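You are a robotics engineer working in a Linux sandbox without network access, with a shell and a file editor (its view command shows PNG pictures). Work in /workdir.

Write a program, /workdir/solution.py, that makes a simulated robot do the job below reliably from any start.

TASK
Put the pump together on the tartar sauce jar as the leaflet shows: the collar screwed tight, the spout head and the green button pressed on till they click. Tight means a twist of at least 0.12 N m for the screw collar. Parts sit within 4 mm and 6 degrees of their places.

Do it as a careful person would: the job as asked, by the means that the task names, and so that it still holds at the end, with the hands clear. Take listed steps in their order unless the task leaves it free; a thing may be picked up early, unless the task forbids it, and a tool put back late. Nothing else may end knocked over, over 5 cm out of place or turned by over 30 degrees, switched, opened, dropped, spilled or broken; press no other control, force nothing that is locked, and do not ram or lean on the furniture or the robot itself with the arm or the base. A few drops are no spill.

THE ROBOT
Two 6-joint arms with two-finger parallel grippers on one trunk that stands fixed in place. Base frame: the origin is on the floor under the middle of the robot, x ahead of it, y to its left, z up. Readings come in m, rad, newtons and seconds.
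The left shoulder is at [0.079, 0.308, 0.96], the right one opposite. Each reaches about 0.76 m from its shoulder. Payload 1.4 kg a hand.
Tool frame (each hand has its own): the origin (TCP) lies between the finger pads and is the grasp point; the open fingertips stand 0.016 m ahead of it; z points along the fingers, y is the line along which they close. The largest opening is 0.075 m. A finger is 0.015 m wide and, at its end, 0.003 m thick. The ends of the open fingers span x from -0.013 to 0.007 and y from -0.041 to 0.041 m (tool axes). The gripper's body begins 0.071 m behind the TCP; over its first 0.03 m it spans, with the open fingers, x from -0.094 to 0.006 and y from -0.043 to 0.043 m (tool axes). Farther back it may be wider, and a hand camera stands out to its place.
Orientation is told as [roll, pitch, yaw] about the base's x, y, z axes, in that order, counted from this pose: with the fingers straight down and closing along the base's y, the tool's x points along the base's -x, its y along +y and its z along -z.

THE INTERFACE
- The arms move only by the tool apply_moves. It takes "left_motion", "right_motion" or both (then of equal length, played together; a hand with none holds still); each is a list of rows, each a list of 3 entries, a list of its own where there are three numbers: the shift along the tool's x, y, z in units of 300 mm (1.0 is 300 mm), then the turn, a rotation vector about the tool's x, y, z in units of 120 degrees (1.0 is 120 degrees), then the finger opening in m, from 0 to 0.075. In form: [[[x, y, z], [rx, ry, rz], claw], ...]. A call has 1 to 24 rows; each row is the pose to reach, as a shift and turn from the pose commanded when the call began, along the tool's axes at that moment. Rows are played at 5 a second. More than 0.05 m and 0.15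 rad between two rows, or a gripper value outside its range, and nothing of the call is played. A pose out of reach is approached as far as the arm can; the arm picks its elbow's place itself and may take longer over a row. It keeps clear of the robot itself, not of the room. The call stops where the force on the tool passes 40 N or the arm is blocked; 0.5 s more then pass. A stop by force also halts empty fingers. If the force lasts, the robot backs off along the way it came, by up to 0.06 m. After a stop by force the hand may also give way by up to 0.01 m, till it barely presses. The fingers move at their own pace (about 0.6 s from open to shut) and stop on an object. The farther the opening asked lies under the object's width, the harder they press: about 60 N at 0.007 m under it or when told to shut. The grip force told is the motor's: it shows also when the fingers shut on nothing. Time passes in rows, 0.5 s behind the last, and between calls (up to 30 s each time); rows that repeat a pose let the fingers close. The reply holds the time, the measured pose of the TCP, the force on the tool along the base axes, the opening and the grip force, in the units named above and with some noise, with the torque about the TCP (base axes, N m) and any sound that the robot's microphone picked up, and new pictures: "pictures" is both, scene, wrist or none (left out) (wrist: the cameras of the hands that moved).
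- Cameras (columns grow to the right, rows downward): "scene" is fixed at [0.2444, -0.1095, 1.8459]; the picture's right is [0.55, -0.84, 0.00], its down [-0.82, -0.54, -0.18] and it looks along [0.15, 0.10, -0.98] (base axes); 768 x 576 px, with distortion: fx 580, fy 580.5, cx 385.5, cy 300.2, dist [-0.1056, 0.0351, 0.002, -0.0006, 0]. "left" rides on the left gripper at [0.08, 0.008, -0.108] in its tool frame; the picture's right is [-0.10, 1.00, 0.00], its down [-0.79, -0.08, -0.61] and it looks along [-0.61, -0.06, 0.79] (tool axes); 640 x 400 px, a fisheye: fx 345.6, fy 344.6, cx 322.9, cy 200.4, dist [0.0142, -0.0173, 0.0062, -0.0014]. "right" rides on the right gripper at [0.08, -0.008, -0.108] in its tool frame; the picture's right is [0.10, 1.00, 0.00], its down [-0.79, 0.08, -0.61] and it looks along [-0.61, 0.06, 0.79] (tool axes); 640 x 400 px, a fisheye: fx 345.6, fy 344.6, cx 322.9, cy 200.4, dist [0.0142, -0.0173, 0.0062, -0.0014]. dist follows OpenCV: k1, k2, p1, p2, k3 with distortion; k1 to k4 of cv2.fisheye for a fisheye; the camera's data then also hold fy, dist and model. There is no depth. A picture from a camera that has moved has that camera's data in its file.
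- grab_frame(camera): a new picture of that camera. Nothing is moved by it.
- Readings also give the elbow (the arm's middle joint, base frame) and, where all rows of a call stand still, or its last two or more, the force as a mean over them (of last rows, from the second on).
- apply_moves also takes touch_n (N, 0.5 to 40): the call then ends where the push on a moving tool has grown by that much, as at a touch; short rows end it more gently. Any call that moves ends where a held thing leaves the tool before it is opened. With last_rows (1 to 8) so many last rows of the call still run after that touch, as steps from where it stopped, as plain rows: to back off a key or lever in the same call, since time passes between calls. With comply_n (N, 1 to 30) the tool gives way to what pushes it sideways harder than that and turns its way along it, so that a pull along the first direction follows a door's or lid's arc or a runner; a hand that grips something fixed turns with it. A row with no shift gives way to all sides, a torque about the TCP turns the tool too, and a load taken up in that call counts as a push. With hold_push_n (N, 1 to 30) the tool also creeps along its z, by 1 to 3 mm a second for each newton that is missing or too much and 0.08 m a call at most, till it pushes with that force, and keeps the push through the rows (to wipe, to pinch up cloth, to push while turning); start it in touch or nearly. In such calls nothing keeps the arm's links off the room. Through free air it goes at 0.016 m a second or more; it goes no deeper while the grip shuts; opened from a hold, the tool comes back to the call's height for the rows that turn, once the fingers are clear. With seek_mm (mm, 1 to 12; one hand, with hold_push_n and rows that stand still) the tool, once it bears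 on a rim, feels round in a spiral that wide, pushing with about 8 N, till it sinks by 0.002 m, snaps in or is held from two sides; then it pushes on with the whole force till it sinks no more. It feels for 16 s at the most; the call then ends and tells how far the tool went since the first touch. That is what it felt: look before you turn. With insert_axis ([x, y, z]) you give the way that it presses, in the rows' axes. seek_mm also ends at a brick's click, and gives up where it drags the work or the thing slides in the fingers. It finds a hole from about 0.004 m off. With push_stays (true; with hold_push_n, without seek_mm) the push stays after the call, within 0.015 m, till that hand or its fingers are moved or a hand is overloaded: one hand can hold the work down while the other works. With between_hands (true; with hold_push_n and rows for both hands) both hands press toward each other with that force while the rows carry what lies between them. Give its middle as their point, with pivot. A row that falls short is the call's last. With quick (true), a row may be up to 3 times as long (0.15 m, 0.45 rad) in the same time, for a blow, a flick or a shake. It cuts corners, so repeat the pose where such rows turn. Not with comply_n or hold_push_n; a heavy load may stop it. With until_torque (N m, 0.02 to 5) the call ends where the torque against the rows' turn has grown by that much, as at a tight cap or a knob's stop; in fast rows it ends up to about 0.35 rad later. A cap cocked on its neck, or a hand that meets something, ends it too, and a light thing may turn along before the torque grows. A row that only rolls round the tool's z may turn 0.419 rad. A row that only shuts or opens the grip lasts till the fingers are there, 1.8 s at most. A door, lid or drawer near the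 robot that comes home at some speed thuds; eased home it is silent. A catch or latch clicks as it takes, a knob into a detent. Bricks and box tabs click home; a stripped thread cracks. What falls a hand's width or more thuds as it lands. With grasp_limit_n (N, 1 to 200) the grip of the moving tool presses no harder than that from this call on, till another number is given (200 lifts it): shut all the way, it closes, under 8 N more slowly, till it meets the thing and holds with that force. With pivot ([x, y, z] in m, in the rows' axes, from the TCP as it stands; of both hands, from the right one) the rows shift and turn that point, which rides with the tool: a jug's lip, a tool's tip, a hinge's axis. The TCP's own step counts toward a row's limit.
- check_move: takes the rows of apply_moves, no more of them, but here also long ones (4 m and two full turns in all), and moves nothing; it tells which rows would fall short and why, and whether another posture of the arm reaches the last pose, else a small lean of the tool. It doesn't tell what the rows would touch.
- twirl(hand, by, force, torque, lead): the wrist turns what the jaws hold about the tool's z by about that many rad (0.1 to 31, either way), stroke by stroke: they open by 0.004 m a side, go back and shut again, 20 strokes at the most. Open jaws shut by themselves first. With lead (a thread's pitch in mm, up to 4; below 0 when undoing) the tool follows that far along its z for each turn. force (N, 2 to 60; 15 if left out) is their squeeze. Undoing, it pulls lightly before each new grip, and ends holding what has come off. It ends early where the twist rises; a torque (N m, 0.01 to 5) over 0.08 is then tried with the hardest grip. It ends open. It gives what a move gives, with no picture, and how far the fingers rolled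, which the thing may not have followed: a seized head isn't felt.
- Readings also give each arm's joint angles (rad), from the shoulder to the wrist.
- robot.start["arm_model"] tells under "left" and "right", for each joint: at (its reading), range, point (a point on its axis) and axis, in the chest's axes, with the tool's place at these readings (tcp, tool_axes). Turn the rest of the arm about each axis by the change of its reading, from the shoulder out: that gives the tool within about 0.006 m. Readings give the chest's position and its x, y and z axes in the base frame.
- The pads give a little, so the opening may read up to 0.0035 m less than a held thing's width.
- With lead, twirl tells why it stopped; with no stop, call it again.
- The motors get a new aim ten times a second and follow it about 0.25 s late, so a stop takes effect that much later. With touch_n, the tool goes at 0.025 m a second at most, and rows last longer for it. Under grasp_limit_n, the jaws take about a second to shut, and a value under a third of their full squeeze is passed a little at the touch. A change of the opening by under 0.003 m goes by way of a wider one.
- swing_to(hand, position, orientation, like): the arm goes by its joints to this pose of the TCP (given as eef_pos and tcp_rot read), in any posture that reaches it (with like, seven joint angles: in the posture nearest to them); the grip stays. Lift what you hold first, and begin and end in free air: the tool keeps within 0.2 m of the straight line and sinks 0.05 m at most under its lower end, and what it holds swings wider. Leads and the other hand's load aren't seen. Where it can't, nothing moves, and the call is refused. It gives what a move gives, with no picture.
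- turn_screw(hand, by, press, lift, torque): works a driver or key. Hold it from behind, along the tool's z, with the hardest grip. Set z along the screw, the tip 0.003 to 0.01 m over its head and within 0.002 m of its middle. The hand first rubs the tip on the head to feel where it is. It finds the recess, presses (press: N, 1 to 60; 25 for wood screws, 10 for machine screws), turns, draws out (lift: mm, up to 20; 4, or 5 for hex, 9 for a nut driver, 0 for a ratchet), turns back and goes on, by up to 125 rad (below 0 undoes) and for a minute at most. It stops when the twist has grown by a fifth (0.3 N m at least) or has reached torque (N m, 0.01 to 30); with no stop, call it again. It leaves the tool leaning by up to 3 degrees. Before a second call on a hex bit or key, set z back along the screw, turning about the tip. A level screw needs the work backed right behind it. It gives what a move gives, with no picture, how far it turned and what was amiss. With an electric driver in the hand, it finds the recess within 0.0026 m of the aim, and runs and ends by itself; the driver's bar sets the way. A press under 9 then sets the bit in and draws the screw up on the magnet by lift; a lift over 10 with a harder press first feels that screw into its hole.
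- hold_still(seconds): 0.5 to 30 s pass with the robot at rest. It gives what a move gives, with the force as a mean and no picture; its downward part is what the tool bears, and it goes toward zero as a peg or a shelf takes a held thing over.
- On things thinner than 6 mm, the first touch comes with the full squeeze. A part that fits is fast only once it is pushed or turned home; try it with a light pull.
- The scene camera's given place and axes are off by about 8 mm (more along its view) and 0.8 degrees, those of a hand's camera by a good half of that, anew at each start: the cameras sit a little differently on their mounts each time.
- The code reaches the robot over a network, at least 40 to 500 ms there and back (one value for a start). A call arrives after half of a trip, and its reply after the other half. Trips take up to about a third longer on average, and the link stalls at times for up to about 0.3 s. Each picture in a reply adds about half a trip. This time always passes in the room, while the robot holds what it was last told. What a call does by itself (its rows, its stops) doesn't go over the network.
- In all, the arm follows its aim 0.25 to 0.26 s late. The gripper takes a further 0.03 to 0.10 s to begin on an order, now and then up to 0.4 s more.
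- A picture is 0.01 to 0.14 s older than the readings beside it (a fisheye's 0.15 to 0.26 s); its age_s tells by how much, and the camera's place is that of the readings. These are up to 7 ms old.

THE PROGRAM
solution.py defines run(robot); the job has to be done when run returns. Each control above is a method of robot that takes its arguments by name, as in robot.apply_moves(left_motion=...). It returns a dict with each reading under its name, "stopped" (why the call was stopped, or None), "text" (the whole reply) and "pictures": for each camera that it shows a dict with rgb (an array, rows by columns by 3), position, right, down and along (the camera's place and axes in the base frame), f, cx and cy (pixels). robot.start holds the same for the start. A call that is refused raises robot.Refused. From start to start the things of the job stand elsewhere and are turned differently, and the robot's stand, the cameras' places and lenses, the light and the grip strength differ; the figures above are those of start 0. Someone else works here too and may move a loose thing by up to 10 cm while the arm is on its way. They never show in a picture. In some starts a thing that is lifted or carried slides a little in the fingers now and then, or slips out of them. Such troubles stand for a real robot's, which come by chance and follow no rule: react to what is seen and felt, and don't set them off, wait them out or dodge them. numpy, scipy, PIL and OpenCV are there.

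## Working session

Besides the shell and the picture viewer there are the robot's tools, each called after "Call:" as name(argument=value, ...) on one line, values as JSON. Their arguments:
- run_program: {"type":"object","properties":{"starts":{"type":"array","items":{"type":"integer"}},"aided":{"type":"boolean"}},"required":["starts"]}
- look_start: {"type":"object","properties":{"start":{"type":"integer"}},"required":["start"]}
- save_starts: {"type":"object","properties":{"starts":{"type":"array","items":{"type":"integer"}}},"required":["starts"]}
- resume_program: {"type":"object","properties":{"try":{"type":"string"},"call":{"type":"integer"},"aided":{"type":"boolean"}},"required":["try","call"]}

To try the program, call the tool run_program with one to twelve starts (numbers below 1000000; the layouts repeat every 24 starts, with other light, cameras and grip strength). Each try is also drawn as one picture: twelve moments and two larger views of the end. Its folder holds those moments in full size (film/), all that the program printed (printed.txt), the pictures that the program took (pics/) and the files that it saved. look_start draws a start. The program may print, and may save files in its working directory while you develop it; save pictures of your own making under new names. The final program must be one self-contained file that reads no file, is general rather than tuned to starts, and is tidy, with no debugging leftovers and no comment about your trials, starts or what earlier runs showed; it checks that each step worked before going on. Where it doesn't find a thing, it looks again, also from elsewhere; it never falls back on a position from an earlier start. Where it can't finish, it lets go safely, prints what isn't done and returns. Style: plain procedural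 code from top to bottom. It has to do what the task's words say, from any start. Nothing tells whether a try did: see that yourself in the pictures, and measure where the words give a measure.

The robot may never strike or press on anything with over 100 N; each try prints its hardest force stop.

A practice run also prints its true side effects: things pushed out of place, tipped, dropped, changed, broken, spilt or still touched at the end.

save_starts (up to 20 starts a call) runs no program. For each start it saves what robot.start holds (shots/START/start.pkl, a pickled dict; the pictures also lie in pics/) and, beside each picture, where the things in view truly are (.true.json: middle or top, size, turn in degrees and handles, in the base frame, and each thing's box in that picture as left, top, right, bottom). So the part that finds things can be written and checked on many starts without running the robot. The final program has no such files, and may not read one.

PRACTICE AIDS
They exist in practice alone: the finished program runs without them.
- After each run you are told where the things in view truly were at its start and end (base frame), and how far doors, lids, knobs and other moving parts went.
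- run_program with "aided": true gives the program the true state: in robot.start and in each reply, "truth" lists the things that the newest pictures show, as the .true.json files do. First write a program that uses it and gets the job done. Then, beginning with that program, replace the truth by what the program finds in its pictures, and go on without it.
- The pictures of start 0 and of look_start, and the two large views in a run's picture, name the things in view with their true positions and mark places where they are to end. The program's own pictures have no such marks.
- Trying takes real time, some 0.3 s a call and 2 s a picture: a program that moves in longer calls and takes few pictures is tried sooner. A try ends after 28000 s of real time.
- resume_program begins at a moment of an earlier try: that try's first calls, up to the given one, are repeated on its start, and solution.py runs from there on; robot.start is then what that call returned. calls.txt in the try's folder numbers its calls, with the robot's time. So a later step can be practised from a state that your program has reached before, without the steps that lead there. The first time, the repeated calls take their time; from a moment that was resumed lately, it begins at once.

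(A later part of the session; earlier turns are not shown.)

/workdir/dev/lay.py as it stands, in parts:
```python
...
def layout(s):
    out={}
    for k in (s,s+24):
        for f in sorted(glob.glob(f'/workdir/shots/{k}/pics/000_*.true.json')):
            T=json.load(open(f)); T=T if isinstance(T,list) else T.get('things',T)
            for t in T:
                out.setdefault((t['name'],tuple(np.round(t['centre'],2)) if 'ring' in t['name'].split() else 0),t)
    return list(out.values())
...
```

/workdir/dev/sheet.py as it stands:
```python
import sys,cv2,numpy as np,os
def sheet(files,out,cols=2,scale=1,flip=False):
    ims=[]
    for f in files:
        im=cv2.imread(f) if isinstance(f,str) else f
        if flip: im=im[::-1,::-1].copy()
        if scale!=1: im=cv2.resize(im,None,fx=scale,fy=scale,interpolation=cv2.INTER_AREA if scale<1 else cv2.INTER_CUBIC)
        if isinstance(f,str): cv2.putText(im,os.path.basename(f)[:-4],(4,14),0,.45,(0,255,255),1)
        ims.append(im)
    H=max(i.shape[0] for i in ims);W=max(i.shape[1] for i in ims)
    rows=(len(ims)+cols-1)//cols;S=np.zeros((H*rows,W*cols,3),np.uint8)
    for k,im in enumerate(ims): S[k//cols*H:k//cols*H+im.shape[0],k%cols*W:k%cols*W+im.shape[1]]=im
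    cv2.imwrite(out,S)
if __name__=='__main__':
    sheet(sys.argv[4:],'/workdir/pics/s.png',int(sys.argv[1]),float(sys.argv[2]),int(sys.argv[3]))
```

```bash
cd /workdir; cat src/25_shapes.py src/35_fit.py
```

```text
# ---------------------------------------------------------------- shapes

def solid(low, high, radius, bore=0, half=(0, 0), at=(0, 0, 0), lean=0.0, ball=False):
    """A prism along z, sizes in mm: a rectangle of the half sizes with a rim of the radius round it.

    It is kept as the planes that bound it, and as points and directions along its edges.
    """
    low, high, radius, bore, half = low / 1000, high / 1000, radius / 1000, bore / 1000, np.array([*half, 0]) / 1000
    pose = np.array(at) / 1000, turn([0, lean, 0])
    normals = np.vstack([heading(np.arange(16) * np.pi / 8), UP, -UP])
    bounds = np.r_[np.abs(normals[:16]) @ half + radius, high, -low]
    if ball:
        normals[:16] = unit(normals[:16] + UP * np.tile([.5, -.5], 8)[:, None])
        bounds = radius * (.88 + normals[:, 2])
    rings = [] if ball else [(low, radius, half), (high, radius, half)] + ([(high, bore, half)] if bore else [])
    points, along = [np.zeros((0, 3))], [np.zeros((0, 3))]
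    for height, size, core in rings:
        outward = heading((np.arange(181) + .5) * np.pi / 90)
        ring = np.sign(outward) * core + outward * size + UP * height
        length = np.r_[0, np.cumsum(norm(np.diff(ring, axis=0)))]
        count = int(np.clip(length[-1] / .005, 12, 48))
        marks = (np.arange(count) + .5) * length[-1] / count
        here, ahead = (np.stack([np.interp(marks + step, length, ring[:, k]) for k in range(3)], 1) for step in (-2e-4, 2e-4))
        points.append((here + ahead) / 2)
        along.append(unit(ahead - here))
    normals = normals @ pose[1].T
    return dict(low=low, high=high, radius=radius, half=half, pose=pose, ball=ball, planes=np.c_[normals, bounds + normals @ pose[0]],
                middle=pose[0] + pose[1] @ UP * (low + high) / 2, size=np.hypot(norm(half) + radius, (high - low) / 2),
                points=pose[0] + np.vstack(points) @ pose[1].T, along=np.vstack(along) @ pose[1].T)


def block(corners):
    """A convex solid through its corners."""
    planes = np.unique(np.round(ConvexHull(corners).equations, 6), axis=0) * [1, 1, 1, -1]
    return dict(planes=np.resize(planes, (18, 4)), middle=corners.mean(0), size=norm(corners - corners.mean(0)).max(), corners=corners)


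SHAPES = {
    "jar": [solid(0, 8, 5, half=(58, 58)), solid(8, 124, 5.5, bore=3, half=(46.3, 46.3))],
    "lid": [solid(7, 10, .5, half=(55, 55)), solid(10, 34.3, 21, bore=16.5), solid(0, 7, 1, half=(46.5, 46.5))],
    "barrel": [solid(5, 120, 15.5), solid(120, 123, 21), solid(123, 134, 15.7, bore=12.7)],
    "ball": [solid(0, 14, 7, ball=True)],
    "spring": [solid(.8, 69.6, 10.8)],
    "plunger": [solid(0, 19.6, 11.2), solid(19.6, 104.3, 5.7)],
    "collar": [solid(.5, 30.5, 26.4, bore=6.6)],
    "ring": [solid(.6, 10.6, 13, bore=6.5)],
    "spout": [solid(4, 33, 15), solid(33, 40, 5), solid(15, 79, 5.3, at=(0, 0, 25.2), lean=-1.606), solid(1, 16, 5.3, at=(-83.5, 0, 0))],
    "button": [solid(1, 12, 18.7)],
    "board": [solid(0, 8, 12, half=(123, 98))],
}
# A finger's outline in the tool's axes, with y counted outward from its pad.
FINGER_OUTLINE = np.array([[-32.7, .9, -15], [-6.5, 0, 15.3], [5.2, 0, 16], [6.2, 2.4, 16], [6, 7.4, -11], [6.2, 20, -42]]) / 1000
FINGER_BLOCKS = [[block(np.array([[x, y * side, z] for z, rear, thick in levels for x in (rear, 6.3) for y in (0, thick)]) / 1000)
                  for levels in ([(16, -7, 2.5), (-11, -30, 7.5)], [(-11, -30, 7.5), (-45, -58, 22)], [(-45, -58, 22), (-70, -94, 25)])]
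                 for side in (-1, 1)]
HAND_BLOCKS = [block(np.array([[x, y, z] for x in xs for y in (-width, width) for z in zs]) / 1000)
               for xs, width, zs in (((-94, 7), 46, (-66, -100)), ((-80, -8), 36, (-100, -200)))]


def finger_shift(gap, side):
    return np.array([0, side * gap / 2, 0])


def hand_solids(pose, gap):
    """The hand's blocks, each with its pose."""
    fingers = [(part, (pose[0] + pose[1] @ finger_shift(gap, side), pose[1])) for side, parts in zip((-1, 1), FINGER_BLOCKS) for part in parts]
    return fingers + [(part, pose) for part in HAND_BLOCKS]


def thing_solids(things):
    return [(part, thing["pose"]) for thing in things for part in SHAPES[thing["kind"]]]


def placed(solids):
    """The planes, middles and sizes of solids in the base frame."""
    planes, middles = np.zeros((len(solids), 18, 4), np.float32), np.zeros((len(solids), 3))
    for k, (part, (position, axes)) in enumerate(solids):
        normals = part["planes"][:, :3] @ axes.T
        planes[k], middles[k] = np.c_[normals, part["planes"][:, 3] + normals @ position], position + axes @ part["middle"]
    return planes, middles, np.array([part["size"] for part, _ in solids])


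def hidden(eye, points, blockers, shrink=.0008):
    """Which points can't be seen from the eye for the placed solids."""
    planes, middles, sizes = blockers
    rays = (points - eye).astype(np.float32)
    ahead = np.clip((middles - eye) @ rays.T / (rays * rays).sum(1), 0, 1)
    solids, lines = np.nonzero(norm(eye + ahead[..., None] * rays - middles[:, None]) < sizes[:, None])
    room = (planes[..., 3] - shrink - planes[..., :3] @ eye.astype(np.float32))[solids]
    pace = apply(planes[solids, :, :3], rays[lines]) + 1e-12
    enter, leave = np.where(pace < 0, room / pace, 0).max(1), np.where(pace > 0, room / pace, 1).min(1)
    return np.bincount(lines, enter < np.minimum(leave, 1), len(points)) > 0


def edges(thing, eye):
    """Points along a thing's edges and its outline as seen from the eye, and their directions."""
    position, axes = thing["pose"]
    points, along = [], []
    for part in SHAPES[thing["kind"]]:
        origin, turned = part["pose"]
        seen_from = ((eye - position) @ axes - origin) @ turned
        if part["ball"]:
            across = unit(np.cross(seen_from - part["middle"], UP + .01))
            spokes = heading(np.arange(20) * np.pi / 10)[:, :2] @ [across, np.cross(unit(seen_from - part["middle"]), across)]
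            points.append(part["middle"] + spokes * part["radius"])
            along.append(np.cross(unit(seen_from), spokes))
            continue
        points.append(part["points"])
        along.append(part["along"])
        heights = np.linspace(part["low"], part["high"], 2 * min(int((part["high"] - part["low"]) / .004), 14) + 1)[1::2]
        for side in (-1, 1):
            corner = np.zeros(3)
            for _ in range(2):
                x, y, _ = seen_from - corner
                outward = heading(np.arctan2(y, x) + side * np.arccos(min(part["radius"] / np.hypot(x, y), 1)))
                corner = np.sign(outward) * part["half"]
            points.append(origin + (corner + outward * part["radius"] + heights[:, None] * UP) @ turned.T)
            along.append(np.tile(turned[:, 2], (len(heights), 1)))
    return position + np.vstack(points) @ axes.T, np.vstack(along) @ axes.T


# ---------------------------------------------------------------- fitting shapes to pictures

def in_sight(view, points, blockers):
    """The pixels of points, and which of them show in the picture."""
    pixels, size = project(view, points), view["rgb"].shape[1::-1]
    inside = (pixels > 3).all(1) & (pixels < np.subtract(size, 4)).all(1) & ((points - view["pose"][0]) @ view["pose"][1][:, 2] > 0)
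    inside[inside] = sample(view["clear"], pixels[inside]) > 0
    inside[inside] = ~hidden(view["pose"][0], points[inside], blockers)
    return pixels, inside


def coil_picture(view, thing):
    """The picture with the gaps between a spring's coils filled in."""
    pitch = .007 * view["f"] / norm(thing["pose"][0] - view["pose"][0])
    key = "coils", int(pitch / 2) * 2 + 3
    if key not in view:
        grey = cv2.GaussianBlur(np.log(view["rgb"].astype(np.float32) + 20), (0, 0), .6)
        disc = cv2.getStructuringElement(cv2.MORPH_ELLIPSE, (5, 5))
        wires = np.maximum(cv2.morphologyEx(grey, cv2.MORPH_BLACKHAT, disc), cv2.morphologyEx(grey, cv2.MORPH_TOPHAT, disc)).max(-1)
        disc = cv2.getStructuringElement(cv2.MORPH_ELLIPSE, (key[1], key[1]))
        filled = cv2.GaussianBlur(cv2.morphologyEx(np.clip(wires, .05, .25), cv2.MORPH_CLOSE, disc), (0, 0), 1)
        view[key] = np.dstack([(filled * 800).astype(np.uint8)] * 3)
    return view[key]


def trace(view, thing, others, reach):
    """Looks for edges across those of a thing, as far as reach. Gives the places and the strengths of the best
    few at each point, in pixels, and how the thing's edges and the camera move them."""
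    eye = view["pose"][0]
    points, along = edges(thing, eye)
    pixels, shown = in_sight(view, points, placed(thing_solids([thing] + others) + view["solids"]))
    points, along, pixels = points[shown], along[shown], pixels[shown]
    moves = (project(view, points + np.eye(3)[:, None] * 1e-4) - pixels) / 1e-4
    tangents = unit(np.einsum("kij,ik->ij", moves, along))
    normals = tangents[:, ::-1] * [1, -1]
    scale = view["f"] / norm(thing["pose"][0] + thing["pose"][1] @ SHAPES[thing["kind"]][0]["middle"] - eye)
    count = int(2 * min(reach * scale + 4, 40))
    offsets = np.arange(-count, count + 1) / 2
    across = pixels[:, None, None] + offsets[:, None, None] * normals[:, None, None] + np.array([-1.5, 0, 1.5])[:, None] * tangents[:, None, None]
    image = coil_picture(view, thing) if thing["kind"] == "spring" else view["rgb"]
    values = np.log(sample(image, np.clip(across, 0, np.subtract(image.shape[1::-1], 1))).astype(np.float32) + 20)
    level = values.mean(2)
    rise = np.maximum(norm(level[:, 4:] - level[:, :-4]) - .4 * norm(values[:, 2:-2, 2] - values[:, 2:-2, 0]), 0)
    before, here, after = rise[:, :-2], rise[:, 1:-1], rise[:, 2:]
    peaks = np.where((here > before) & (here >= after), here, 0)
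    best = np.argsort(-peaks / (1 + (offsets[3:-3] / count) ** 2), 1)[:, :2 + count // 7]
    before, here, after, peaks = (np.take_along_axis(a, best, 1) for a in (before, here, after, peaks))
    places = offsets[3:-3][best] + np.clip(.25 * (after - before) / np.maximum(2 * here - before - after, 1e-6), -.25, .25)
    shifts = np.einsum("kij,ij->ik", moves, normals)
    return dict(places=places, strengths=peaks ** 2 / (peaks ** 2 + .02), scale=np.full(len(points), scale), span=np.full(len(points), count - 2.0),
                slopes=np.hstack([shifts, np.cross(points - thing["pose"][0], shifts)]),
                camera_slopes=-np.hstack([shifts, np.cross(points - eye, shifts)]), pixels=pixels)


def agreement(found, shifts, blur):
    """How well each found edge agrees with the thing's edges, shifted by so many pixels."""
    width = np.hypot(found["scale"] * blur, .9)[:, None]
    return found["strengths"] * np.exp(-.5 * ((found["places"] - shifts[..., None]) / width) ** 2), width[:, 0]


def fit(things, freedoms, views, others, search=0.0, slack=None):
    """Moves the things till their edges lie on those in the views.

    Each thing's freedom has for its columns the shifts and turns that it may well have; slack has the same for each view.
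    With search it first tries places as far off as that. Each thing's "score" then tells how well it fits, from 0 to 1.
    """
    bodies, freedoms = things + (views if slack else []), freedoms + (slack or [])
    ends = np.cumsum([0] + [freedom.shape[1] for freedom in freedoms])
    moved, picker = np.zeros(ends[-1]), np.random.default_rng(0)
    for reach, blurs in ([(search, (.002, .0015))] if search else []) + [(.003, (.001, .0007, .0004)), (.001, (.0004, .0002, 0))]:
        traces = []
        for i, thing in enumerate(things):
            for k, view in enumerate(views):
                found = trace(view, thing, others + things[:i] + things[i + 1:], reach)
                found["rows"], found["owner"] = np.zeros((len(found["scale"]), ends[-1])), np.full(len(found["scale"]), i)
                found["rows"][:, ends[i]:ends[i + 1]] = found["slopes"] @ freedoms[i]
                if slack:
                    j = len(things) + k
                    found["rows"][:, ends[j]:ends[j + 1]] = found["camera_slopes"] @ freedoms[j]
                for key in ("places", "strengths"):
                    found[key] = np.pad(found[key], ((0, 0), (0, 13 - found[key].shape[1])))
                traces.append(found)
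        found = {key: np.concatenate([part[key] for part in traces]) for key in traces[0]}
        used = max(np.count_nonzero(found["strengths"].any(0)), 1)
        found.update(places=found["places"][:, :used], strengths=found["strengths"][:, :used])
        step, rows = np.zeros(ends[-1]), found["rows"]
        for i in list(range(len(things), len(bodies))) + list(range(len(things))) if reach == search else []:
            own = np.flatnonzero(rows[:, ends[i]:ends[i + 1]].any(1))
            own = {key: value[own[::len(own) // 250 + 1]] for key, value in found.items()}
            for width, blur in ((1.0, search / 5), (.4, search / 8), (.15, search / 12)):
                tries = np.tile(step, (300, 1))
                tries[1:, ends[i]:ends[i + 1]] += picker.normal(size=(299, ends[i + 1] - ends[i])) * width
                step = tries[np.argmax(agreement(own, tries @ own["rows"].T, blur)[0].max(-1).sum(-1) - .5 * (tries ** 2).sum(1))]
        for blur in np.repeat(blurs, 3):
            shares, width = agreement(found, rows @ step, blur)
            shares = shares ** 2 / (shares.sum(1, keepdims=True) + .1)
            weights = shares.sum(1) / width ** 2
            matrix = rows.T * weights @ rows + np.eye(ends[-1])
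            step = np.linalg.solve(matrix, rows.T @ ((shares * found["places"]).sum(1) / width ** 2) - moved)
        moved += step
        for i, body in enumerate(bodies):
            body["pose"] = nudge(body["pose"], freedoms[i] @ step[ends[i]:ends[i + 1]])
    hits = agreement(found, rows @ step, .0002)[0].max(1) - np.minimum(found["strengths"].sum(1) / found["span"], .5)
    doubt = np.linalg.inv(matrix)
    for i, thing in enumerate(things):
        own, block = found["owner"] == i, slice(ends[i], ends[i + 1])
        thing.update(score=hits[own].sum() / (own.sum() + 10), seen=own.sum(), doubt=freedoms[i] @ doubt[block, block] @ freedoms[i].T)
```

```bash
cd /workdir; cat src/30_cam.py; cat dev/build.sh dev/dbg.py dev/data.py
```

```text
# ---------------------------------------------------------------- cameras and calibration

GRAIN_STEP = 0.0012
GRAIN_X, GRAIN_Y = np.arange(.26, .95, GRAIN_STEP), np.arange(-.66, .66, GRAIN_STEP)


def project(view, points, pose=None):
    """Pixels of points in the base frame, or in the frame that the camera's pose is given in."""
    position, axes = pose or view["pose"]
    local, k = (points - position) @ axes, view["dist"]
    if view["model"] == "fisheye":
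        radius = np.hypot(local[..., 0], local[..., 1]) + 1e-12
        angle = np.arctan2(radius, local[..., 2])
        square = np.minimum(angle * angle, 2.2)
        scale = angle * (1 + square * (k[0] + square * (k[1] + square * (k[2] + square * k[3])))) / radius
        x, y = local[..., 0] * scale, local[..., 1] * scale
    else:
        depth = np.maximum(local[..., 2], 1e-3)
        a, b = local[..., 0] / depth, local[..., 1] / depth
        square = np.minimum(a * a + b * b, 2)
        scale = 1 + square * (k[0] + square * (k[1] + square * k[4]))
        x = a * scale + 2 * k[2] * a * b + k[3] * (square + 2 * a * a)
        y = b * scale + 2 * k[3] * a * b + k[2] * (square + 2 * b * b)
    return np.stack([view["f"] * x + view["cx"], view["fy"] * y + view["cy"]], -1)


def sight_lines(view, pixels):
    """Directions of pixels in the base frame."""
    matrix = np.array([[view["f"], 0, view["cx"]], [0, view["fy"], view["cy"]], [0, 0, 1]])
    undo = cv2.fisheye.undistortPoints if view["model"] == "fisheye" else cv2.undistortPoints
    flat = undo(np.asarray(pixels, float).reshape(-1, 1, 2), matrix, np.array(view["dist"], float)).reshape(-1, 2)
    return unit(np.c_[flat, np.ones(len(flat))]) @ view["pose"][1].T


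def on_level(view, pixels, height):
    lines = sight_lines(view, pixels)
    return view["pose"][0] + lines * ((height - view["pose"][0][2]) / np.minimum(lines[:, 2], -1e-3))[:, None]


def sample(image, pixels):
    """The image's values at pixels, and zero outside of it."""
    flat = np.asarray(pixels, np.float32).reshape(-1, 2)
    padded = np.pad(flat, ((0, 200 - len(flat) % 200), (0, 0))).reshape(-1, 200, 2)
    values = cv2.remap(image, padded, None, cv2.INTER_LINEAR)
    return values.reshape((-1,) + image.shape[2:])[:len(flat)].reshape(np.shape(pixels)[:-1] + image.shape[2:])


def paint_block(mask, view, corners):
    """Fills in where a convex block shows in the picture."""
    shares = np.linspace(0, 1, 5)[:, None, None, None]
    pixels = project(view, (corners[:, None] * shares + corners[None] * (1 - shares)).reshape(-1, 3))
    cv2.fillConvexPoly(mask, cv2.convexHull(np.round(np.clip(pixels, -3000, 3000)).astype(np.int32)), 1)


def fit_fingers(arm, views):
    """Finds where the camera truly sits on the hand from the outline of the open fingers."""
    image = np.log(np.median([view["rgb"].mean(-1) for view in views], axis=0) + 15)
    points, along = [], []
    for side in (-1, 1):
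        outline = (FINGER_OUTLINE + [0, views[0]["gap"] / 2, 0]) * [1, side, 1]
        for first, second, count in zip(outline, outline[1:], (10, 4, 2, 8, 8)):
            points += list(np.linspace(first, second, count + 2)[1:-1])
            along += [(second - first) * side] * count
    points, along, spread = np.array(points), np.array(along), np.array([.004] * 3 + [.005] * 3)
    change = np.zeros(6)
    for reach in (30, 20, 12, 6, 3, 2, 2):
        pose = nudge(arm["camera"], change)
        pixels = project(views[0], points, pose)
        normals = unit(project(views[0], points + along * .01, pose) - pixels)[:, ::-1] * [1, -1]
        offsets = np.arange(-reach - 1, reach + 1.01, .25)
        across = pixels[:, None] + offsets[:, None] * normals[:, None]
        values = map_coordinates(image, [across[..., 1], across[..., 0]], order=1, mode="nearest")
        rise, offsets = values[:, 6:] - values[:, :-6], offsets[3:-3]
        peak = np.maximum(rise - rise.max(1, keepdims=True) / 2, 0) * (np.abs(offsets - offsets[rise.argmax(1), None]) < 2)
        found = (peak * offsets).sum(1) / (peak.sum(1) + 1e-9)
        slopes = np.array([((project(views[0], points, nudge(pose, 1e-4 * e)) - pixels) * normals).sum(1) for e in np.eye(6)]).T / 1e-4
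        step = np.zeros(6)
        for _ in range(6):
            weights = (rise.max(1) > .2) / (.1 + (found - slopes @ step) ** 2 / max(reach / 2, 1))
            step = np.linalg.solve(slopes.T * weights @ slopes + np.diag(spread ** -2), slopes.T * weights @ found - change / spread ** 2)
        change += step
    note("fingers", arm["name"], change * 1e3, "px", np.median(np.abs(found)))  #DBG
    arm["camera"] = nudge(arm["camera"], change)


def new_view(world, name, picture):
    view = dict(picture, name=name)
    if name == "scene":
        axes = np.array([picture["right"], picture["down"], picture["along"]]).T
        view["pose"] = view["given"] = np.array(picture["position"]), turn(turn_vector(axes))
    else:
        arm = world["arms"][name]
        view.update(q=arm["q"], play=arm["play"], gap=arm["gap"])
    view["arms"] = {key: (arm["q"], arm["gap"]) for key, arm in world["arms"].items()}
    view["aim"] = world["arms"].get(name, {}).get("aim")  #DBG
    view["t"] = world["reply"]["t"]  #DBG
    return view


def expected_pose(world, view):
    if view["name"] == "scene":
        return view["given"]
    arm = world["arms"][view["name"]]
    return compose(true_pose(arm, view["q"], view["play"]), arm["camera"])


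def mask_robot(world, view):
    """Notes what the robot itself hides in the view: its hands as solids, and as masks the pixels that are "clear"
    of its other parts and "free" of all of it."""
    masks = np.zeros((2,) + view["rgb"].shape[:2], np.uint8)
    view["solids"] = []
    for name, (q, gap) in view["arms"].items():
        arm = world["arms"][name]
        if name == view["name"]:
            pose, blocks = compose(view["pose"], invert(arm["camera"])), []
        else:
            pose = true_pose(arm, q)
            stalk = np.vstack([CUBE * .008 + [-.01, 0, -.13], CUBE * .016 + arm["camera"][0] + [.008, 0, -.008]])
            joints = [*chain(arm, q)[2][1:4], pose[0] + pose[1] @ [-.044, 0, -.2]]
            blocks = [pose[0] + stalk @ pose[1].T] + [np.vstack([first + CUBE * .045, second + CUBE * .045]) for first, second in zip(joints, joints[1:])]
        solids = hand_solids(pose, gap)[:-1 if name == view["name"] else None]
        view["solids"] += solids
        for mask, parts in zip(masks, (blocks, [position + part["corners"] @ axes.T for part, (position, axes) in solids])):
            for corners in parts:
                if name == view["name"] or (((corners - view["pose"][0]) @ view["pose"][1])[:, 2] > .01).all():
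                    paint_block(mask, view, corners)
    view["clear"], view["free"] = (1 - cv2.dilate(mask, np.ones((5, 5), np.uint8)) for mask in (masks[0], masks.max(0)))


def find_grain(view):
    """Marks in the wood's grain, taken from the picture as if seen from straight above."""
    grid = np.stack(np.broadcast_arrays(GRAIN_X[:, None], GRAIN_Y[None], TABLE), -1).astype(np.float32)
    pixels = project(view, grid, tuple(part.astype(np.float32) for part in view["pose"])).astype(np.float32)
    blur = GRAIN_STEP * view["f"] / (view["pose"][0][2] - TABLE) / 4
    colours = cv2.remap(cv2.GaussianBlur(view["rgb"].astype(np.float32), (0, 0), blur), pixels, None, cv2.INTER_LINEAR)
    wood = (colours[..., 0] - colours[..., 2] > .15 * colours[..., 0]) & (colours[..., 0] > 50) & (colours[..., 0] < 254)
    wood &= cv2.remap(view["free"], pixels, None, cv2.INTER_NEAREST) > 0
    wood &= norm(grid[..., :2] - view["pose"][0][:2]) < 2.6 * (view["pose"][0][2] - TABLE)
    wood = cv2.erode(wood.astype(np.uint8), np.ones((7, 7), np.uint8))
    view["marks"], view["looks"] = np.zeros((0, 3)), np.zeros((0, 128), np.float32)
    left, top, width, height = cv2.boundingRect(wood)
    if min(width, height) < 30:
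        return
    wood, grey = wood[top:top + height, left:left + width], np.log(colours[top:top + height, left:left + width].sum(-1) + 10)
    mean = cv2.blur(grey * wood, (31, 31)) / (cv2.blur(wood.astype(np.float32), (31, 31)) + 1e-6)
    grain = np.clip(128 + (grey - mean) * wood * 1500, 0, 255).astype(np.uint8)
    sift = cv2.SIFT_create(1200, contrastThreshold=0.02, enable_precise_upscale=True)
    marks = {mark.pt: mark for mark in sift.detect(grain, cv2.erode(wood, np.ones((7, 7), np.uint8)))}
    for mark in marks.values():
        mark.angle = 0
    if len(marks) > 10:
        marks, looks = sift.compute(grain, list(marks.values()))
        places = np.array([[GRAIN_X[top] + m.pt[1] * GRAIN_STEP, GRAIN_Y[left] + m.pt[0] * GRAIN_STEP, TABLE] for m in marks])
        view["marks"], view["looks"] = unit(places - view["pose"][0]) @ view["pose"][1], unit(looks).astype(np.float32)


def ground(view, which=slice(None)):
    """Where the view's marks lie on the table, how that follows the camera's pose, and how surely."""
    position, axes = view["pose"]
    lines = view["marks"][which] @ axes.T
    reach = lines * ((TABLE - position[2]) / lines[:, 2])[:, None]
    flatten = (np.eye(3) - lines[:, :, None] / lines[:, 2, None, None] * UP)[:, :2]
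    slopes = np.concatenate([flatten, flatten @ back(np.cross(np.eye(3), reach[:, None]))], -1)
    return (position + reach)[:, :2], slopes, np.maximum(norm(reach) / view["f"] / np.sqrt(-lines[:, 2]), GRAIN_STEP) * .7


def match_grain(view, places, looks, reach):
    """Indices of the view's marks and of the given ones that are the same spots of the table."""
    own, none = ground(view)[0], np.zeros(0, int)
    if min(len(own), len(places)) < 12:
        return none, none
    near = (np.abs(own[:, :1] - places[:, 0]) < reach) & (np.abs(own[:, 1:] - places[:, 1]) < reach)
    alike = np.where(near, view["looks"] @ looks.T, 0)
    best = alike.argmax(1)
    first = np.flatnonzero((alike.max(1) > .86) & (alike.argmax(0)[best] == np.arange(len(own))))
    if len(first) < 12:
        return none, none
    fits = cv2.findHomography(own[first] * 1000, places[best[first]] * 1000, cv2.RANSAC, 1.5)[1]
    if fits is None or fits.sum() < max(12, .15 * len(first)):
        return none, none
    first = first[fits[:, 0] > 0]
    return first, best[first]


def error_slopes(arm, view):
    """How the camera's pose follows each of the arm's errors."""
    (position, axes), jacobian, _ = chain(arm, view["q"])
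    seat = np.kron(np.eye(2), axes)
    slopes = np.hstack([seat, jacobian, jacobian * weight_arms(arm, view["q"]), -jacobian * view["play"], np.eye(6)[:, :3]])
    slopes[:3] += np.cross(slopes[3:].T, axes @ arm["camera"][0]).T
    return slopes


def register(world, views, reach):
    """Places the views by the table's grain, and refines the errors of the arms with them."""
    for view in views:
        view["pose"] = expected_pose(world, view)
        mask_robot(world, view)
        find_grain(view)
    ties = []
    for i, view in enumerate(views):
        ties.append((i, None, *match_grain(view, world["marks"], world["looks"], reach * (4 if view["name"] == "scene" else 1))))
        if not len(world["marks"]):
            ties += [(i, k, *match_grain(view, ground(views[k])[0], views[k]["looks"], reach)) for k in range(i)]
    ties = [tie for tie in ties if len(tie[2])]
    arms, size, first = list(world["arms"].values()), len(ERROR_GUESS), 6 * len(views)
    known = np.concatenate([arm["errors"] for arm in arms])
    for slack in (20, 10, 5, 2, 1, 1, 1)[0 if reach > .02 else 2:]:
        matrix, pull = np.zeros((first + 2 * size,) * 2), np.zeros(first + 2 * size)

        def add(columns, slopes, misses, weights):
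            matrix[np.ix_(columns, columns)] += slopes.T * weights @ slopes
            pull[columns] += slopes.T * weights @ misses

        for i, k, own, other in ties:
            places, slopes, spread = ground(views[i], own)
            columns = np.arange(6) + 6 * i
            if k is None:
                misses = world["marks"][other] - places
            else:
                other_places, other_slopes, other_spread = ground(views[k], other)
                misses, spread = other_places - places, np.hypot(spread, other_spread)
                slopes, columns = np.concatenate([slopes, -other_slopes], -1), np.r_[columns, np.arange(6) + 6 * k]
            weights = min(1, 60 / len(own)) / (spread ** 2 + (norm(misses) / slack) ** 2)
            add(columns, slopes.reshape(-1, len(columns)), misses.ravel(), np.repeat(weights, 2))
        for i, view in enumerate(views):
            misses, columns = pose_error(expected_pose(world, view), view["pose"]), np.arange(6) + 6 * i
            if view["name"] == "scene":
                add(columns, np.eye(6), misses, np.array([.012] * 3 + [.012] * 3) ** -2)
                continue
            index = list(world["arms"]).index(view["name"])
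            add(np.r_[columns, first + index * size + np.arange(size)], np.hstack([np.eye(6), -error_slopes(arms[index], view)]),
                misses, np.array([.0005] * 3 + [.002] * 3) ** -2)
        matrix[first:, first:] += world["sureness"]
        pull[first:] += world["sureness"] @ (known - np.concatenate([arm["errors"] for arm in arms]))
        step = np.linalg.solve(matrix, pull)
        for i, view in enumerate(views):
            view["pose"] = nudge(view["pose"], step[6 * i:6 * i + 6])
        for index, arm in enumerate(arms):
            arm["errors"] = arm["errors"] + step[first + index * size:first + (index + 1) * size]
    world["sureness"] = np.linalg.inv(np.linalg.inv(matrix)[first:, first:])
    for i, view in enumerate(views):
        view["ties"] = sum(len(tie[2]) for tie in ties if i in tie[:2])
        mask_robot(world, view)
    if not len(world["marks"]) and ties:
        places = np.vstack([(ground(views[i], own)[0] + ground(views[k], other)[0]) / 2 for i, k, own, other in ties])
        looks = np.vstack([views[i]["looks"][own] + views[k]["looks"][other] for i, k, own, other in ties])
        kept = np.unique(np.round(places / .003), axis=0, return_index=True)[1]
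        world["marks"], world["looks"] = places[kept], unit(looks[kept]).astype(np.float32)


# Poses for the first look round, for the left arm: the TCP, yaw, tilt, sideways lean, opening.
LOOKOUTS = [(.30, .42, 1.00, .10, .05, .00, WIDE), (.45, .44, .97, -.15, .10, .20, 0), (.27, .33, .95, .35, -.30, -.10, 0),
            (.36, .40, .96, -.70, .15, -.20, WIDE), (.52, .30, .96, .10, .25, .00, WIDE), (.31, .15, .95, -.60, -.12, .15, 0),
            (.45, .15, .97, -1.0, .10, -.15, 0), (.54, .15, .99, -.45, .45, .10, 0)]


def look_round(world):
    """Takes both cameras over the table and calibrates the arms by what they see."""
    views, count = [], len(LOOKOUTS)
    for step in range(count):
        paths = {}
        for name, arm in world["arms"].items():
            x, y, z, yaw, tilt, lean, arm["opening"] = LOOKOUTS[step if arm["side"] > 0 else count - 1 - step]
            axes = turn([lean * arm["side"], 0, 0]) @ tool_axes(yaw * arm["side"], tilt)
            q = solve(arm, (np.array([x, y * arm["side"], z]), axes))[0]
            paths[name] = joint_line(arm, arm["q"], q) + [q] * 2
        pictures = follow(world, paths, pictures="wrist")["pictures"]
        views += [new_view(world, name, pictures[name]) for name in paths]
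    for name, arm in world["arms"].items():
        fit_fingers(arm, [view for view in views if view["name"] == name and view["gap"] > WIDE - .001])
    register(world, views, .08)
    return views


def new_world(robot):
    world = dict(robot=robot, arms={name: new_arm(robot.start, name) for name in ("left", "right")},
                 sureness=np.diag(np.tile(ERROR_SPREAD, 2) ** -2), marks=np.zeros((0, 2)), looks=np.zeros((0, 128), np.float32))
    take_readings(world, robot.start)
    return world


#!/bin/bash
# usage: build.sh [test file]   (dev build: core + debug helpers + optional test main)
cd /workdir; cat src/*.py dev/dbg.py > dev/core.py; cat dev/core.py "$@" > solution.py; python3 -m py_compile solution.py
import time as _time, pickle as _pickle, os as _os
np.set_printoptions(suppress=True, precision=2, linewidth=200)
_LOG = None
def note(*a):
    global _LOG
    if _os.environ.get("NOTE_STDOUT"):
        print(*[round(float(x), 4) if isinstance(x, (float, np.floating)) else x for x in a]); return
    if _LOG is None: _LOG = open("notes.txt", "a")
    print(*[round(float(x), 4) if isinstance(x, (float, np.floating)) else x for x in a], file=_LOG, flush=True)
def dump(name, thing):
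    _pickle.dump(thing, open(name + ".pkl", "wb"))
def bare(world):
    return {k: v for k, v in world.items() if k not in ("robot", "reply")}
def resume(robot, path):
    got = _pickle.load(open("/workdir/runs/" + path + ".pkl", "rb"))
    world = got[0] if isinstance(got, tuple) else got
    world["robot"] = robot
    take_readings(world, robot.start)
    return world
def go(world, name, p, R, pictures=None, pace=1.0, opening=None):
    arm = world["arms"][name]
    if opening is not None: arm["opening"] = opening
    q, ok = solve(arm, (np.array(p, float), R))
    if not ok: note("NO IK", name, p)
    return follow(world, {name: joint_line(arm, arm["q"], q, pace) + [q] * 2}, **({"pictures": pictures} if pictures else {}))
def line(world, name, p, R=None, step=.012, opening=None, free=True, **o):
    arm = world["arms"][name]
    if opening is not None: arm["opening"] = opening
    goal = np.array(p, float), tool_pose(arm)[1] if R is None else R
    rows = tool_line(arm, goal, step)
    r = follow(world, {name: rows + rows[-1:]}, free, **o)
    note("line", name, goal[0] * 1e3, "err", pose_error(goal, tool_pose(arm)) * 1e3, "F", arm["force"], "gap", arm["gap"])
    return r
def truth_of(r, name):
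    return [t for t in r.get("truth", []) if name in t["name"]]
def min_tilt(arm, p, yaw, lift=.06):
    for tilt in np.arange(0, 1.2, .04):
        if all(solve(arm, (np.array(p) + [0, 0, dz], tool_axes(yaw, tilt)))[1] for dz in (0, lift)): return tilt + .03 * (tilt > 0)
def grip(world, name, opening, **o):
    arm = world["arms"][name]; arm["opening"] = opening
    r = command(world, {name: [arm["aim"]] * 6}, **o); note("grip", name, arm["gap"], r[name + "_gripper_force"], r["text"][-120:] if "click" in r["text"] else "")
    return r
def snap(world, name, tag=None):
    r = world["robot"].grab_frame(camera=name)
    v = new_view(world, name, r["pictures"][name]); v["pose"] = expected_pose(world, v); v["tag"] = tag; v["truth"] = r.get("truth")
    v["tools"] = {n: tool_pose(a) for n, a in world["arms"].items()}
    world.setdefault("shots", []).append(v)
    return v
def cam_at(arm, eye, target):
    """tool pose with the camera at eye and target in the free part of the picture"""
    d = np.array(target) - eye
    R = tool_axes(np.arctan2(d[1], d[0]), np.arctan2(np.hypot(d[0], d[1]), -d[2]) - .42)
    return np.array(eye) - R @ arm["camera"][0], R
def dev_pick(world, name, p, width, yaw=None, limit=30):
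    arm = world["arms"][name]; p = np.array(p, float)
    if yaw is None: yaw = np.arctan2(p[1] - .3 * arm["side"], p[0] - .06)
    tilt = min_tilt(arm, p, yaw); R = tool_axes(yaw, tilt); note("pick", p, yaw, tilt)
    hi = p - R[:, 2] * (.96 - p[2]) * .5 + UP * (.96 - p[2]) * .55
    for _ in range(12):
        if not solve(arm, (hi, R))[1]: hi = hi - heading(yaw) * .01
    go(world, name, hi, R, opening=min(WIDE, width + .022))
    line(world, name, p + [0, 0, .045], R); snap(world, name, "pre")
    line(world, name, p + [0, 0, .005], R, step=.008)
    settle(world, arm, (p, R), within=(.001, .0015, .03))
    grip(world, name, 0, grasp_limit_n=limit); snap(world, name, "grip")
    line(world, name, p + [0, 0, .05], R)
    go(world, name, hi, R)
    return p, R, hi, min(WIDE, width + .022)
def dev_put(world, name, p, R, hi, opening):
    arm = world["arms"][name]
    go(world, name, hi, R); line(world, name, p + [0, 0, .045], R); line(world, name, p + [0, 0, .008], R, step=.008)
    settle(world, arm, (p + [0, 0, .005], R), within=(.001, .002, .03)); line(world, name, p - [0, 0, .001], R, step=.003, free=False)
    grip(world, name, opening); line(world, name, p + [0, 0, .05], R); go(world, name, hi, R)

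import signal as _signal
def _late(*a): raise TimeoutError("watchdog")
def watchdog(real=1200, cpu=300):
    _signal.signal(_signal.SIGALRM, _late); _signal.alarm(real)
    _signal.signal(_signal.SIGPROF, _late); _signal.setitimer(_signal.ITIMER_PROF, cpu)
if "/runs/" in _os.getcwd(): watchdog()
import glob,pickle,os
from core import *
from lay import layout
from sheet import sheet
KIND={'steel sauce jar':'jar','square jar lid':'lid','pump barrel':'barrel','valve ball':'ball','pump spring':'spring','pump plunger':'plunger','portion ring':'ring','screw collar':'collar','spout head':'spout','push button':'button','grey pump board':'board','grey spout board':'board'}
RUNS={int(d.split('start')[1])%24:d for d in glob.glob('/workdir/runs/006_*')+glob.glob('/workdir/runs/01[23]_*')}
def true_things(T):
    out=[]
    for t in T:
        k=KIND.get(t['name'])
        if not k: continue
        R=turn([0,0,np.radians(t['yaw'])+(np.pi/2 if k=='board' else 0)]);c=np.array(t['centre'],float);c[2]=t['foot_top_z'][0]
        if k=='spout': c=c+R@[.038,0,0]
        out.append(dict(kind=k,pose=(c,R),tilt=t['tilt'] if k!='ball' else 0,name=t['name'],centre=np.array(t['centre'])))
    return out
def load(s):
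    w,views,truth,start=pickle.load(open(RUNS[s]+'/survey.pkl','rb'))
    for v in views: mask_robot(w,v)
    T={(t['name'],tuple(t['centre'][:2]) if t['name']=='portion ring' else 0):t for t in layout(s)+start['truth']}
    return w,views,true_things(T.values())
def overlay(v,things,centre,half,size=300,others=()):
    p=project(v,np.array(centre));k=size/(2*half)
    M=np.array([[-k,0,size/2+k*p[0]],[0,-k,size/2+k*p[1]]])
    im=cv2.warpAffine(v['rgb'][...,::-1].copy(),M,(size,size),flags=cv2.INTER_CUBIC)
    for t in things:
        P,_=edges(t,v['pose'][0]);px,ok=in_sight(v,P,placed(thing_solids(list(things)+list(others))+v['solids']))
        for q in px[ok]@M[:,:2].T+M[:,2]: cv2.circle(im,tuple(np.round(q*16).astype(int)),16,(0,0,255),-1,cv2.LINE_AA,4)
    return im
```

```bash
cd /workdir; cat dev/lay.py dev/sheet.py dev/col.py; ls runs runs/010_start1 runs/010_start1/pics | head -100; python3 - <<'E'
import sys; sys.path.insert(0,'dev')
from lay import layout
for t in layout(1): print(t)
E
```

```text
import json,glob,numpy as np
def layout(s):
    out={}
    for k in (s,s+24):
        for f in sorted(glob.glob(f'/workdir/shots/{k}/pics/000_*.true.json')):
            T=json.load(open(f)); T=T if isinstance(T,list) else T.get('things',T)
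            for t in T:
                out.setdefault((t['name'],tuple(np.round(t['centre'],2)) if 'ring' in t['name'].split() else 0),t)
    return list(out.values())
short={'steel sauce jar':'J','square jar lid':'L','pump barrel':'B','valve ball':'o','pump spring':'S','pump plunger':'P','portion ring':'r','screw collar':'C','spout head':'H','push button':'G','grey pump board':'pb','grey spout board':'sb'}
if __name__=='__main__':
    import cv2
    from sheet import sheet
    ims=[]
    for s in range(24):
        im=np.full((210,400,3),235,np.uint8)
        px=lambda p:(int(200-p[1]*360),int(210-(p[0]-.2)*360))
        for side in (-1,1):
            for r in (.45,.6): cv2.circle(im,px((.06,.3*side)),int(r*360),(200,200,200),1)
        for t in sorted(layout(s),key=lambda t:-t['size'][0]):
            n=short.get(t['name'])
            if not n: continue
            a=np.radians(t['yaw']);R=np.array([[np.cos(a),-np.sin(a)],[np.sin(a),np.cos(a)]])
            col={'pb':(170,170,170),'sb':(170,170,170),'J':(0,0,0),'L':(110,110,110),'r':(255,60,0),'G':(0,150,0),'o':(0,0,255)}.get(n,(120,0,120))
            if n in('pb','sb','J','L','H'):
                P=np.array([px(t['centre'][:2]+R@(np.array(c)*t['size'][:2]/2)) for c in((-1,-1),(1,-1),(1,1),(-1,1))]);cv2.polylines(im,[P],True,col,1)
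                if n=='J': cv2.line(im,px(t['centre']),px(t['centre'][:2]+R@[-.09,0]),col,1)
            else: cv2.circle(im,px(t['centre']),max(2,int(t['size'][0]*180)),col,1)
            if n not in('pb','sb','J'): cv2.putText(im,n+(str(t['tilt']) if t['tilt']>4 else ''),(px(t['centre'])[0]+5,px(t['centre'])[1]),0,.38,col,1)
        cv2.putText(im,str(s),(3,14),0,.5,(0,0,200),1);cv2.rectangle(im,(0,0),(399,209),(0,0,0))
        ims.append(im)
    sheet(ims,'/workdir/pics/s.png',4)
import sys,cv2,numpy as np,os
def sheet(files,out,cols=2,scale=1,flip=False):
    ims=[]
    for f in files:
        im=cv2.imread(f) if isinstance(f,str) else f
        if flip: im=im[::-1,::-1].copy()
        if scale!=1: im=cv2.resize(im,None,fx=scale,fy=scale,interpolation=cv2.INTER_AREA if scale<1 else cv2.INTER_CUBIC)
        if isinstance(f,str): cv2.putText(im,os.path.basename(f)[:-4],(4,14),0,.45,(0,255,255),1)
        ims.append(im)
    H=max(i.shape[0] for i in ims);W=max(i.shape[1] for i in ims)
    rows=(len(ims)+cols-1)//cols;S=np.zeros((H*rows,W*cols,3),np.uint8)
    for k,im in enumerate(ims): S[k//cols*H:k//cols*H+im.shape[0],k%cols*W:k%cols*W+im.shape[1]]=im
    cv2.imwrite(out,S)
if __name__=='__main__':
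    sheet(sys.argv[4:],'/workdir/pics/s.png',int(sys.argv[1]),float(sys.argv[2]),int(sys.argv[3]))
from data import *
from collections import defaultdict
rng=np.random.default_rng(0);C=defaultdict(list);W=[]
for s in range(0,24):
    w,views,T=load(s);ws=[]
    for v in views:
        P=np.c_[w['marks'],np.full(len(w['marks']),TABLE)];px,ok=in_sight(v,P[::4],placed(thing_solids(T)+v['solids']))
        L=np.log(cv2.GaussianBlur(v['rgb'].astype(np.float32),(0,0),1)+8);wood=np.median(sample(L,px[ok]),0);ws.append(wood)
        C['wood'].append(sample(L,px[ok])[:20]-wood)
        for t in T:
            if t['tilt']>4: continue
            part=SHAPES[t['kind']][{'plunger':1}.get(t['kind'],0)]
            if t['kind']=='jar': loc=np.c_[rng.uniform(-.04,.04,(20,2)),np.full(20,.09)]
            elif t['kind']=='board': loc=np.c_[rng.uniform(-.09,.09,(20,2)),np.full(20,.009)]
            elif t['kind']=='lid': loc=np.c_[rng.choice([-.04,.04],20),rng.uniform(-.04,.04,20),np.full(20,.011)]
            else: loc=np.c_[np.zeros((6,2)),np.linspace(.3,.7,6)*(part['high']-part['low'])+part['low']]+[.009*(t['kind']=='ring'),0,0]
            px,ok=in_sight(v,t['pose'][0]+loc@t['pose'][1].T,placed(thing_solids([o for o in T if o is not t])+v['solids']))
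            if t['kind']=='jar' and v['name']!='scene': continue
            C[t['kind']].append(sample(L,px[ok])-wood)
    ws=np.array(ws)
    if s<6: print(s,np.exp(ws[0:16:2].mean(0)).round(),ws[0:16:2].std(0),np.exp(ws[1:16:2].mean(0)).round(),np.exp(ws[16]).round(), np.std(ws[0:16:2,2]-ws[0:16:2,0]))
for k,c in C.items():
    c=np.vstack(c);f=np.c_[c.mean(1),c[:,2]-c[:,0],c[:,1]-(c[:,0]+c[:,2])/2]
    print(k.ljust(8),*[np.percentile(f[:,j],[5,25,50,75,95]) for j in range(3)])
runs:
003_start1
004_start1
004_start3
004_start8
005_start1
005_start12
005_start25
006_start0
006_start1
006_start2
007_start1
008_start1
009_start1
010_start1
011_start1
012_start27
012_start28
012_start29
012_start30
012_start31
012_start32
012_start33
012_start34
012_start35
012_start36
012_start37
013_start14
013_start15
013_start16
013_start17
013_start18
013_start19
013_start20
013_start21
013_start22
013_start23

runs/010_start1:
calls.txt
film
film.png
notes.txt
pics
printed.txt
shots.pkl
solution.py

runs/010_start1/pics:
017_scene.json
017_scene.png
023_left.json
023_left.png
029_left.json
029_left.png
034_left.json
034_left.png
037_right.json
037_right.png
039_right.json
039_right.png
042_right.json
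042_right.png
064_left.json
064_left.png
070_left.json
070_left.png
075_left.json
075_left.png
077_right.json
077_right.png
080_right.json
080_right.png
082_right.json
082_right.png
104_right.json
104_right.png
110_right.json
110_right.png
115_right.json
115_right.png
117_left.json
117_left.png
120_left.json
120_left.png
122_left.json
122_left.png
140_right.json
140_right.png
149_right.json
149_right.png
154_right.json
154_right.png
156_left.json
156_left.png
159_left.json
159_left.png
161_left.json
161_left.png
180_right.json
{'name': 'steel sauce jar', 'centre': [0.619, -0.034, 0.802], 'size': [0.128, 0.128, 0.125], 'yaw': 178.0, 'tilt': 0, 'foot_top_z': [0.74, 0.865], 'box': [245, 254, 341, 354]}
{'name': 'square jar lid', 'centre': [0.554, 0.259, 0.765], 'size': [0.111, 0.111, 0.035], 'yaw': 32.0, 'tilt': 0, 'foot_top_z': [0.748, 0.783], 'box': [476, 196, 529, 249]}
{'name': 'pump barrel', 'centre': [0.346, 0.106, 0.807], 'size': [0.042, 0.042, 0.134], 'yaw': 129.0, 'tilt': 0, 'foot_top_z': [0.74, 0.874], 'box': [354, 103, 408, 200]}
{'name': 'valve ball', 'centre': [0.311, -0.202, 0.747], 'size': [0.014, 0.014, 0.014], 'yaw': -91.0, 'tilt': 0, 'foot_top_z': [0.74, 0.754], 'box': [107, 133, 118, 146]}
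{'name': 'pump spring', 'centre': [0.348, -0.116, 0.775], 'size': [0.023, 0.022, 0.07], 'yaw': 145.0, 'tilt': 0, 'foot_top_z': [0.74, 0.81], 'box': [152, 141, 190, 190]}
{'name': 'pump plunger', 'centre': [0.575, -0.21, 0.8], 'size': [0.023, 0.023, 0.105], 'yaw': -90.0, 'tilt': 0, 'foot_top_z': [0.748, 0.853]}
{'name': 'portion ring', 'centre': [0.329, -0.015, 0.745], 'size': [0.026, 0.025, 0.011], 'yaw': 140.0, 'tilt': 0, 'foot_top_z': [0.74, 0.751], 'box': [243, 106, 269, 133]}
{'name': 'portion ring', 'centre': [0.332, -0.258, 0.745], 'size': [0.026, 0.025, 0.011], 'yaw': -150.0, 'tilt': 0, 'foot_top_z': [0.74, 0.751], 'box': [80, 150, 100, 171]}
{'name': 'screw collar', 'centre': [0.429, -0.332, 0.763], 'size': [0.054, 0.054, 0.031], 'yaw': 10.0, 'tilt': 0, 'foot_top_z': [0.748, 0.779], 'box': [64, 209, 103, 249]}
{'name': 'spout head', 'centre': [0.439, -0.451, 0.758], 'size': [0.106, 0.03, 0.039], 'yaw': 13.0, 'tilt': 3, 'foot_top_z': [0.736, 0.781], 'box': [27, 210, 71, 264]}
{'name': 'push button', 'centre': [0.51, -0.14, 0.748], 'size': [0.038, 0.038, 0.016], 'yaw': 172.0, 'tilt': 0, 'foot_top_z': [0.74, 0.756]}
{'name': 'grey spout board', 'centre': [0.495, -0.275, 0.75], 'size': [0.22, 0.27, 0.02], 'yaw': -90.0, 'tilt': 0, 'foot_top_z': [0.74, 0.76], 'box': [49, 166, 182, 294]}
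{'name': 'grey pump board', 'centre': [0.525, 0.225, 0.755], 'size': [0.22, 0.27, 0.03], 'yaw': -95.0, 'tilt': 0, 'foot_top_z': [0.74, 0.77], 'box': [383, 127, 553, 290]}
```

View /workdir/start0/pics/000_scene.png

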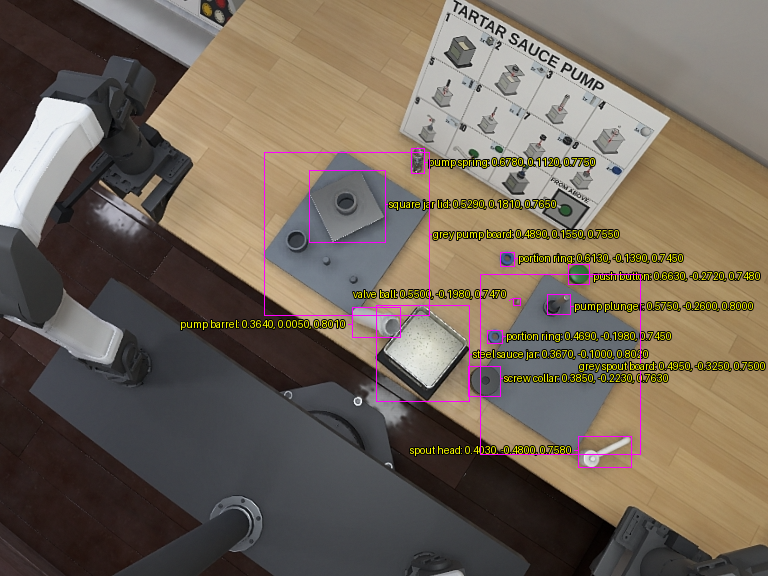

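```bash
cd /workdir/dev; timeout 100 python3 lay.py; cat leaf.py; ls ../pics
```

```text
import cv2,numpy as np,pickle,json,glob,sys
sys.path.insert(0,'dev')
from core import *
from sheet import sheet
im=cv2.imread('runs/007_start1/pics/027_right.png')[::-1,::-1]
a=cv2.resize(im[250:400,120:470],None,fx=4,fy=4,interpolation=cv2.INTER_CUBIC)
tiles=[]
for s in range(24):
    st=pickle.load(open(f'shots/{s}/start.pkl','rb'))
    v=dict(st['pictures']['scene']); v['pose']=(np.array(v['position']),np.array([v['right'],v['down'],v['along']]).T)
    T=json.load(open(f'shots/{s}/pics/000_scene.true.json'))
    T=T if isinstance(T,list) else T.get('things',T)
    lf=[t for t in T if 'leaflet' in t['name']]
    y0=lf[0]['centre'][1] if lf else 0
    u,w=np.meshgrid(np.linspace(.24,-.24,350),np.linspace(.3,-.03,200))
    P=np.stack([.73+w*.62,y0+u,.74+w*.8],-1)
    tiles.append(cv2.remap(v['rgb'][...,::-1],project(v,P).astype(np.float32),None,cv2.INTER_CUBIC))
sheet(tiles,'pics/t.png',4)
cv2.imwrite('pics/s.png',a)
g.png
leaf0.png
s.png
sheet0.png
sheet1.png
sheet2.png
sheet3.png
t.png
tab0.png
```

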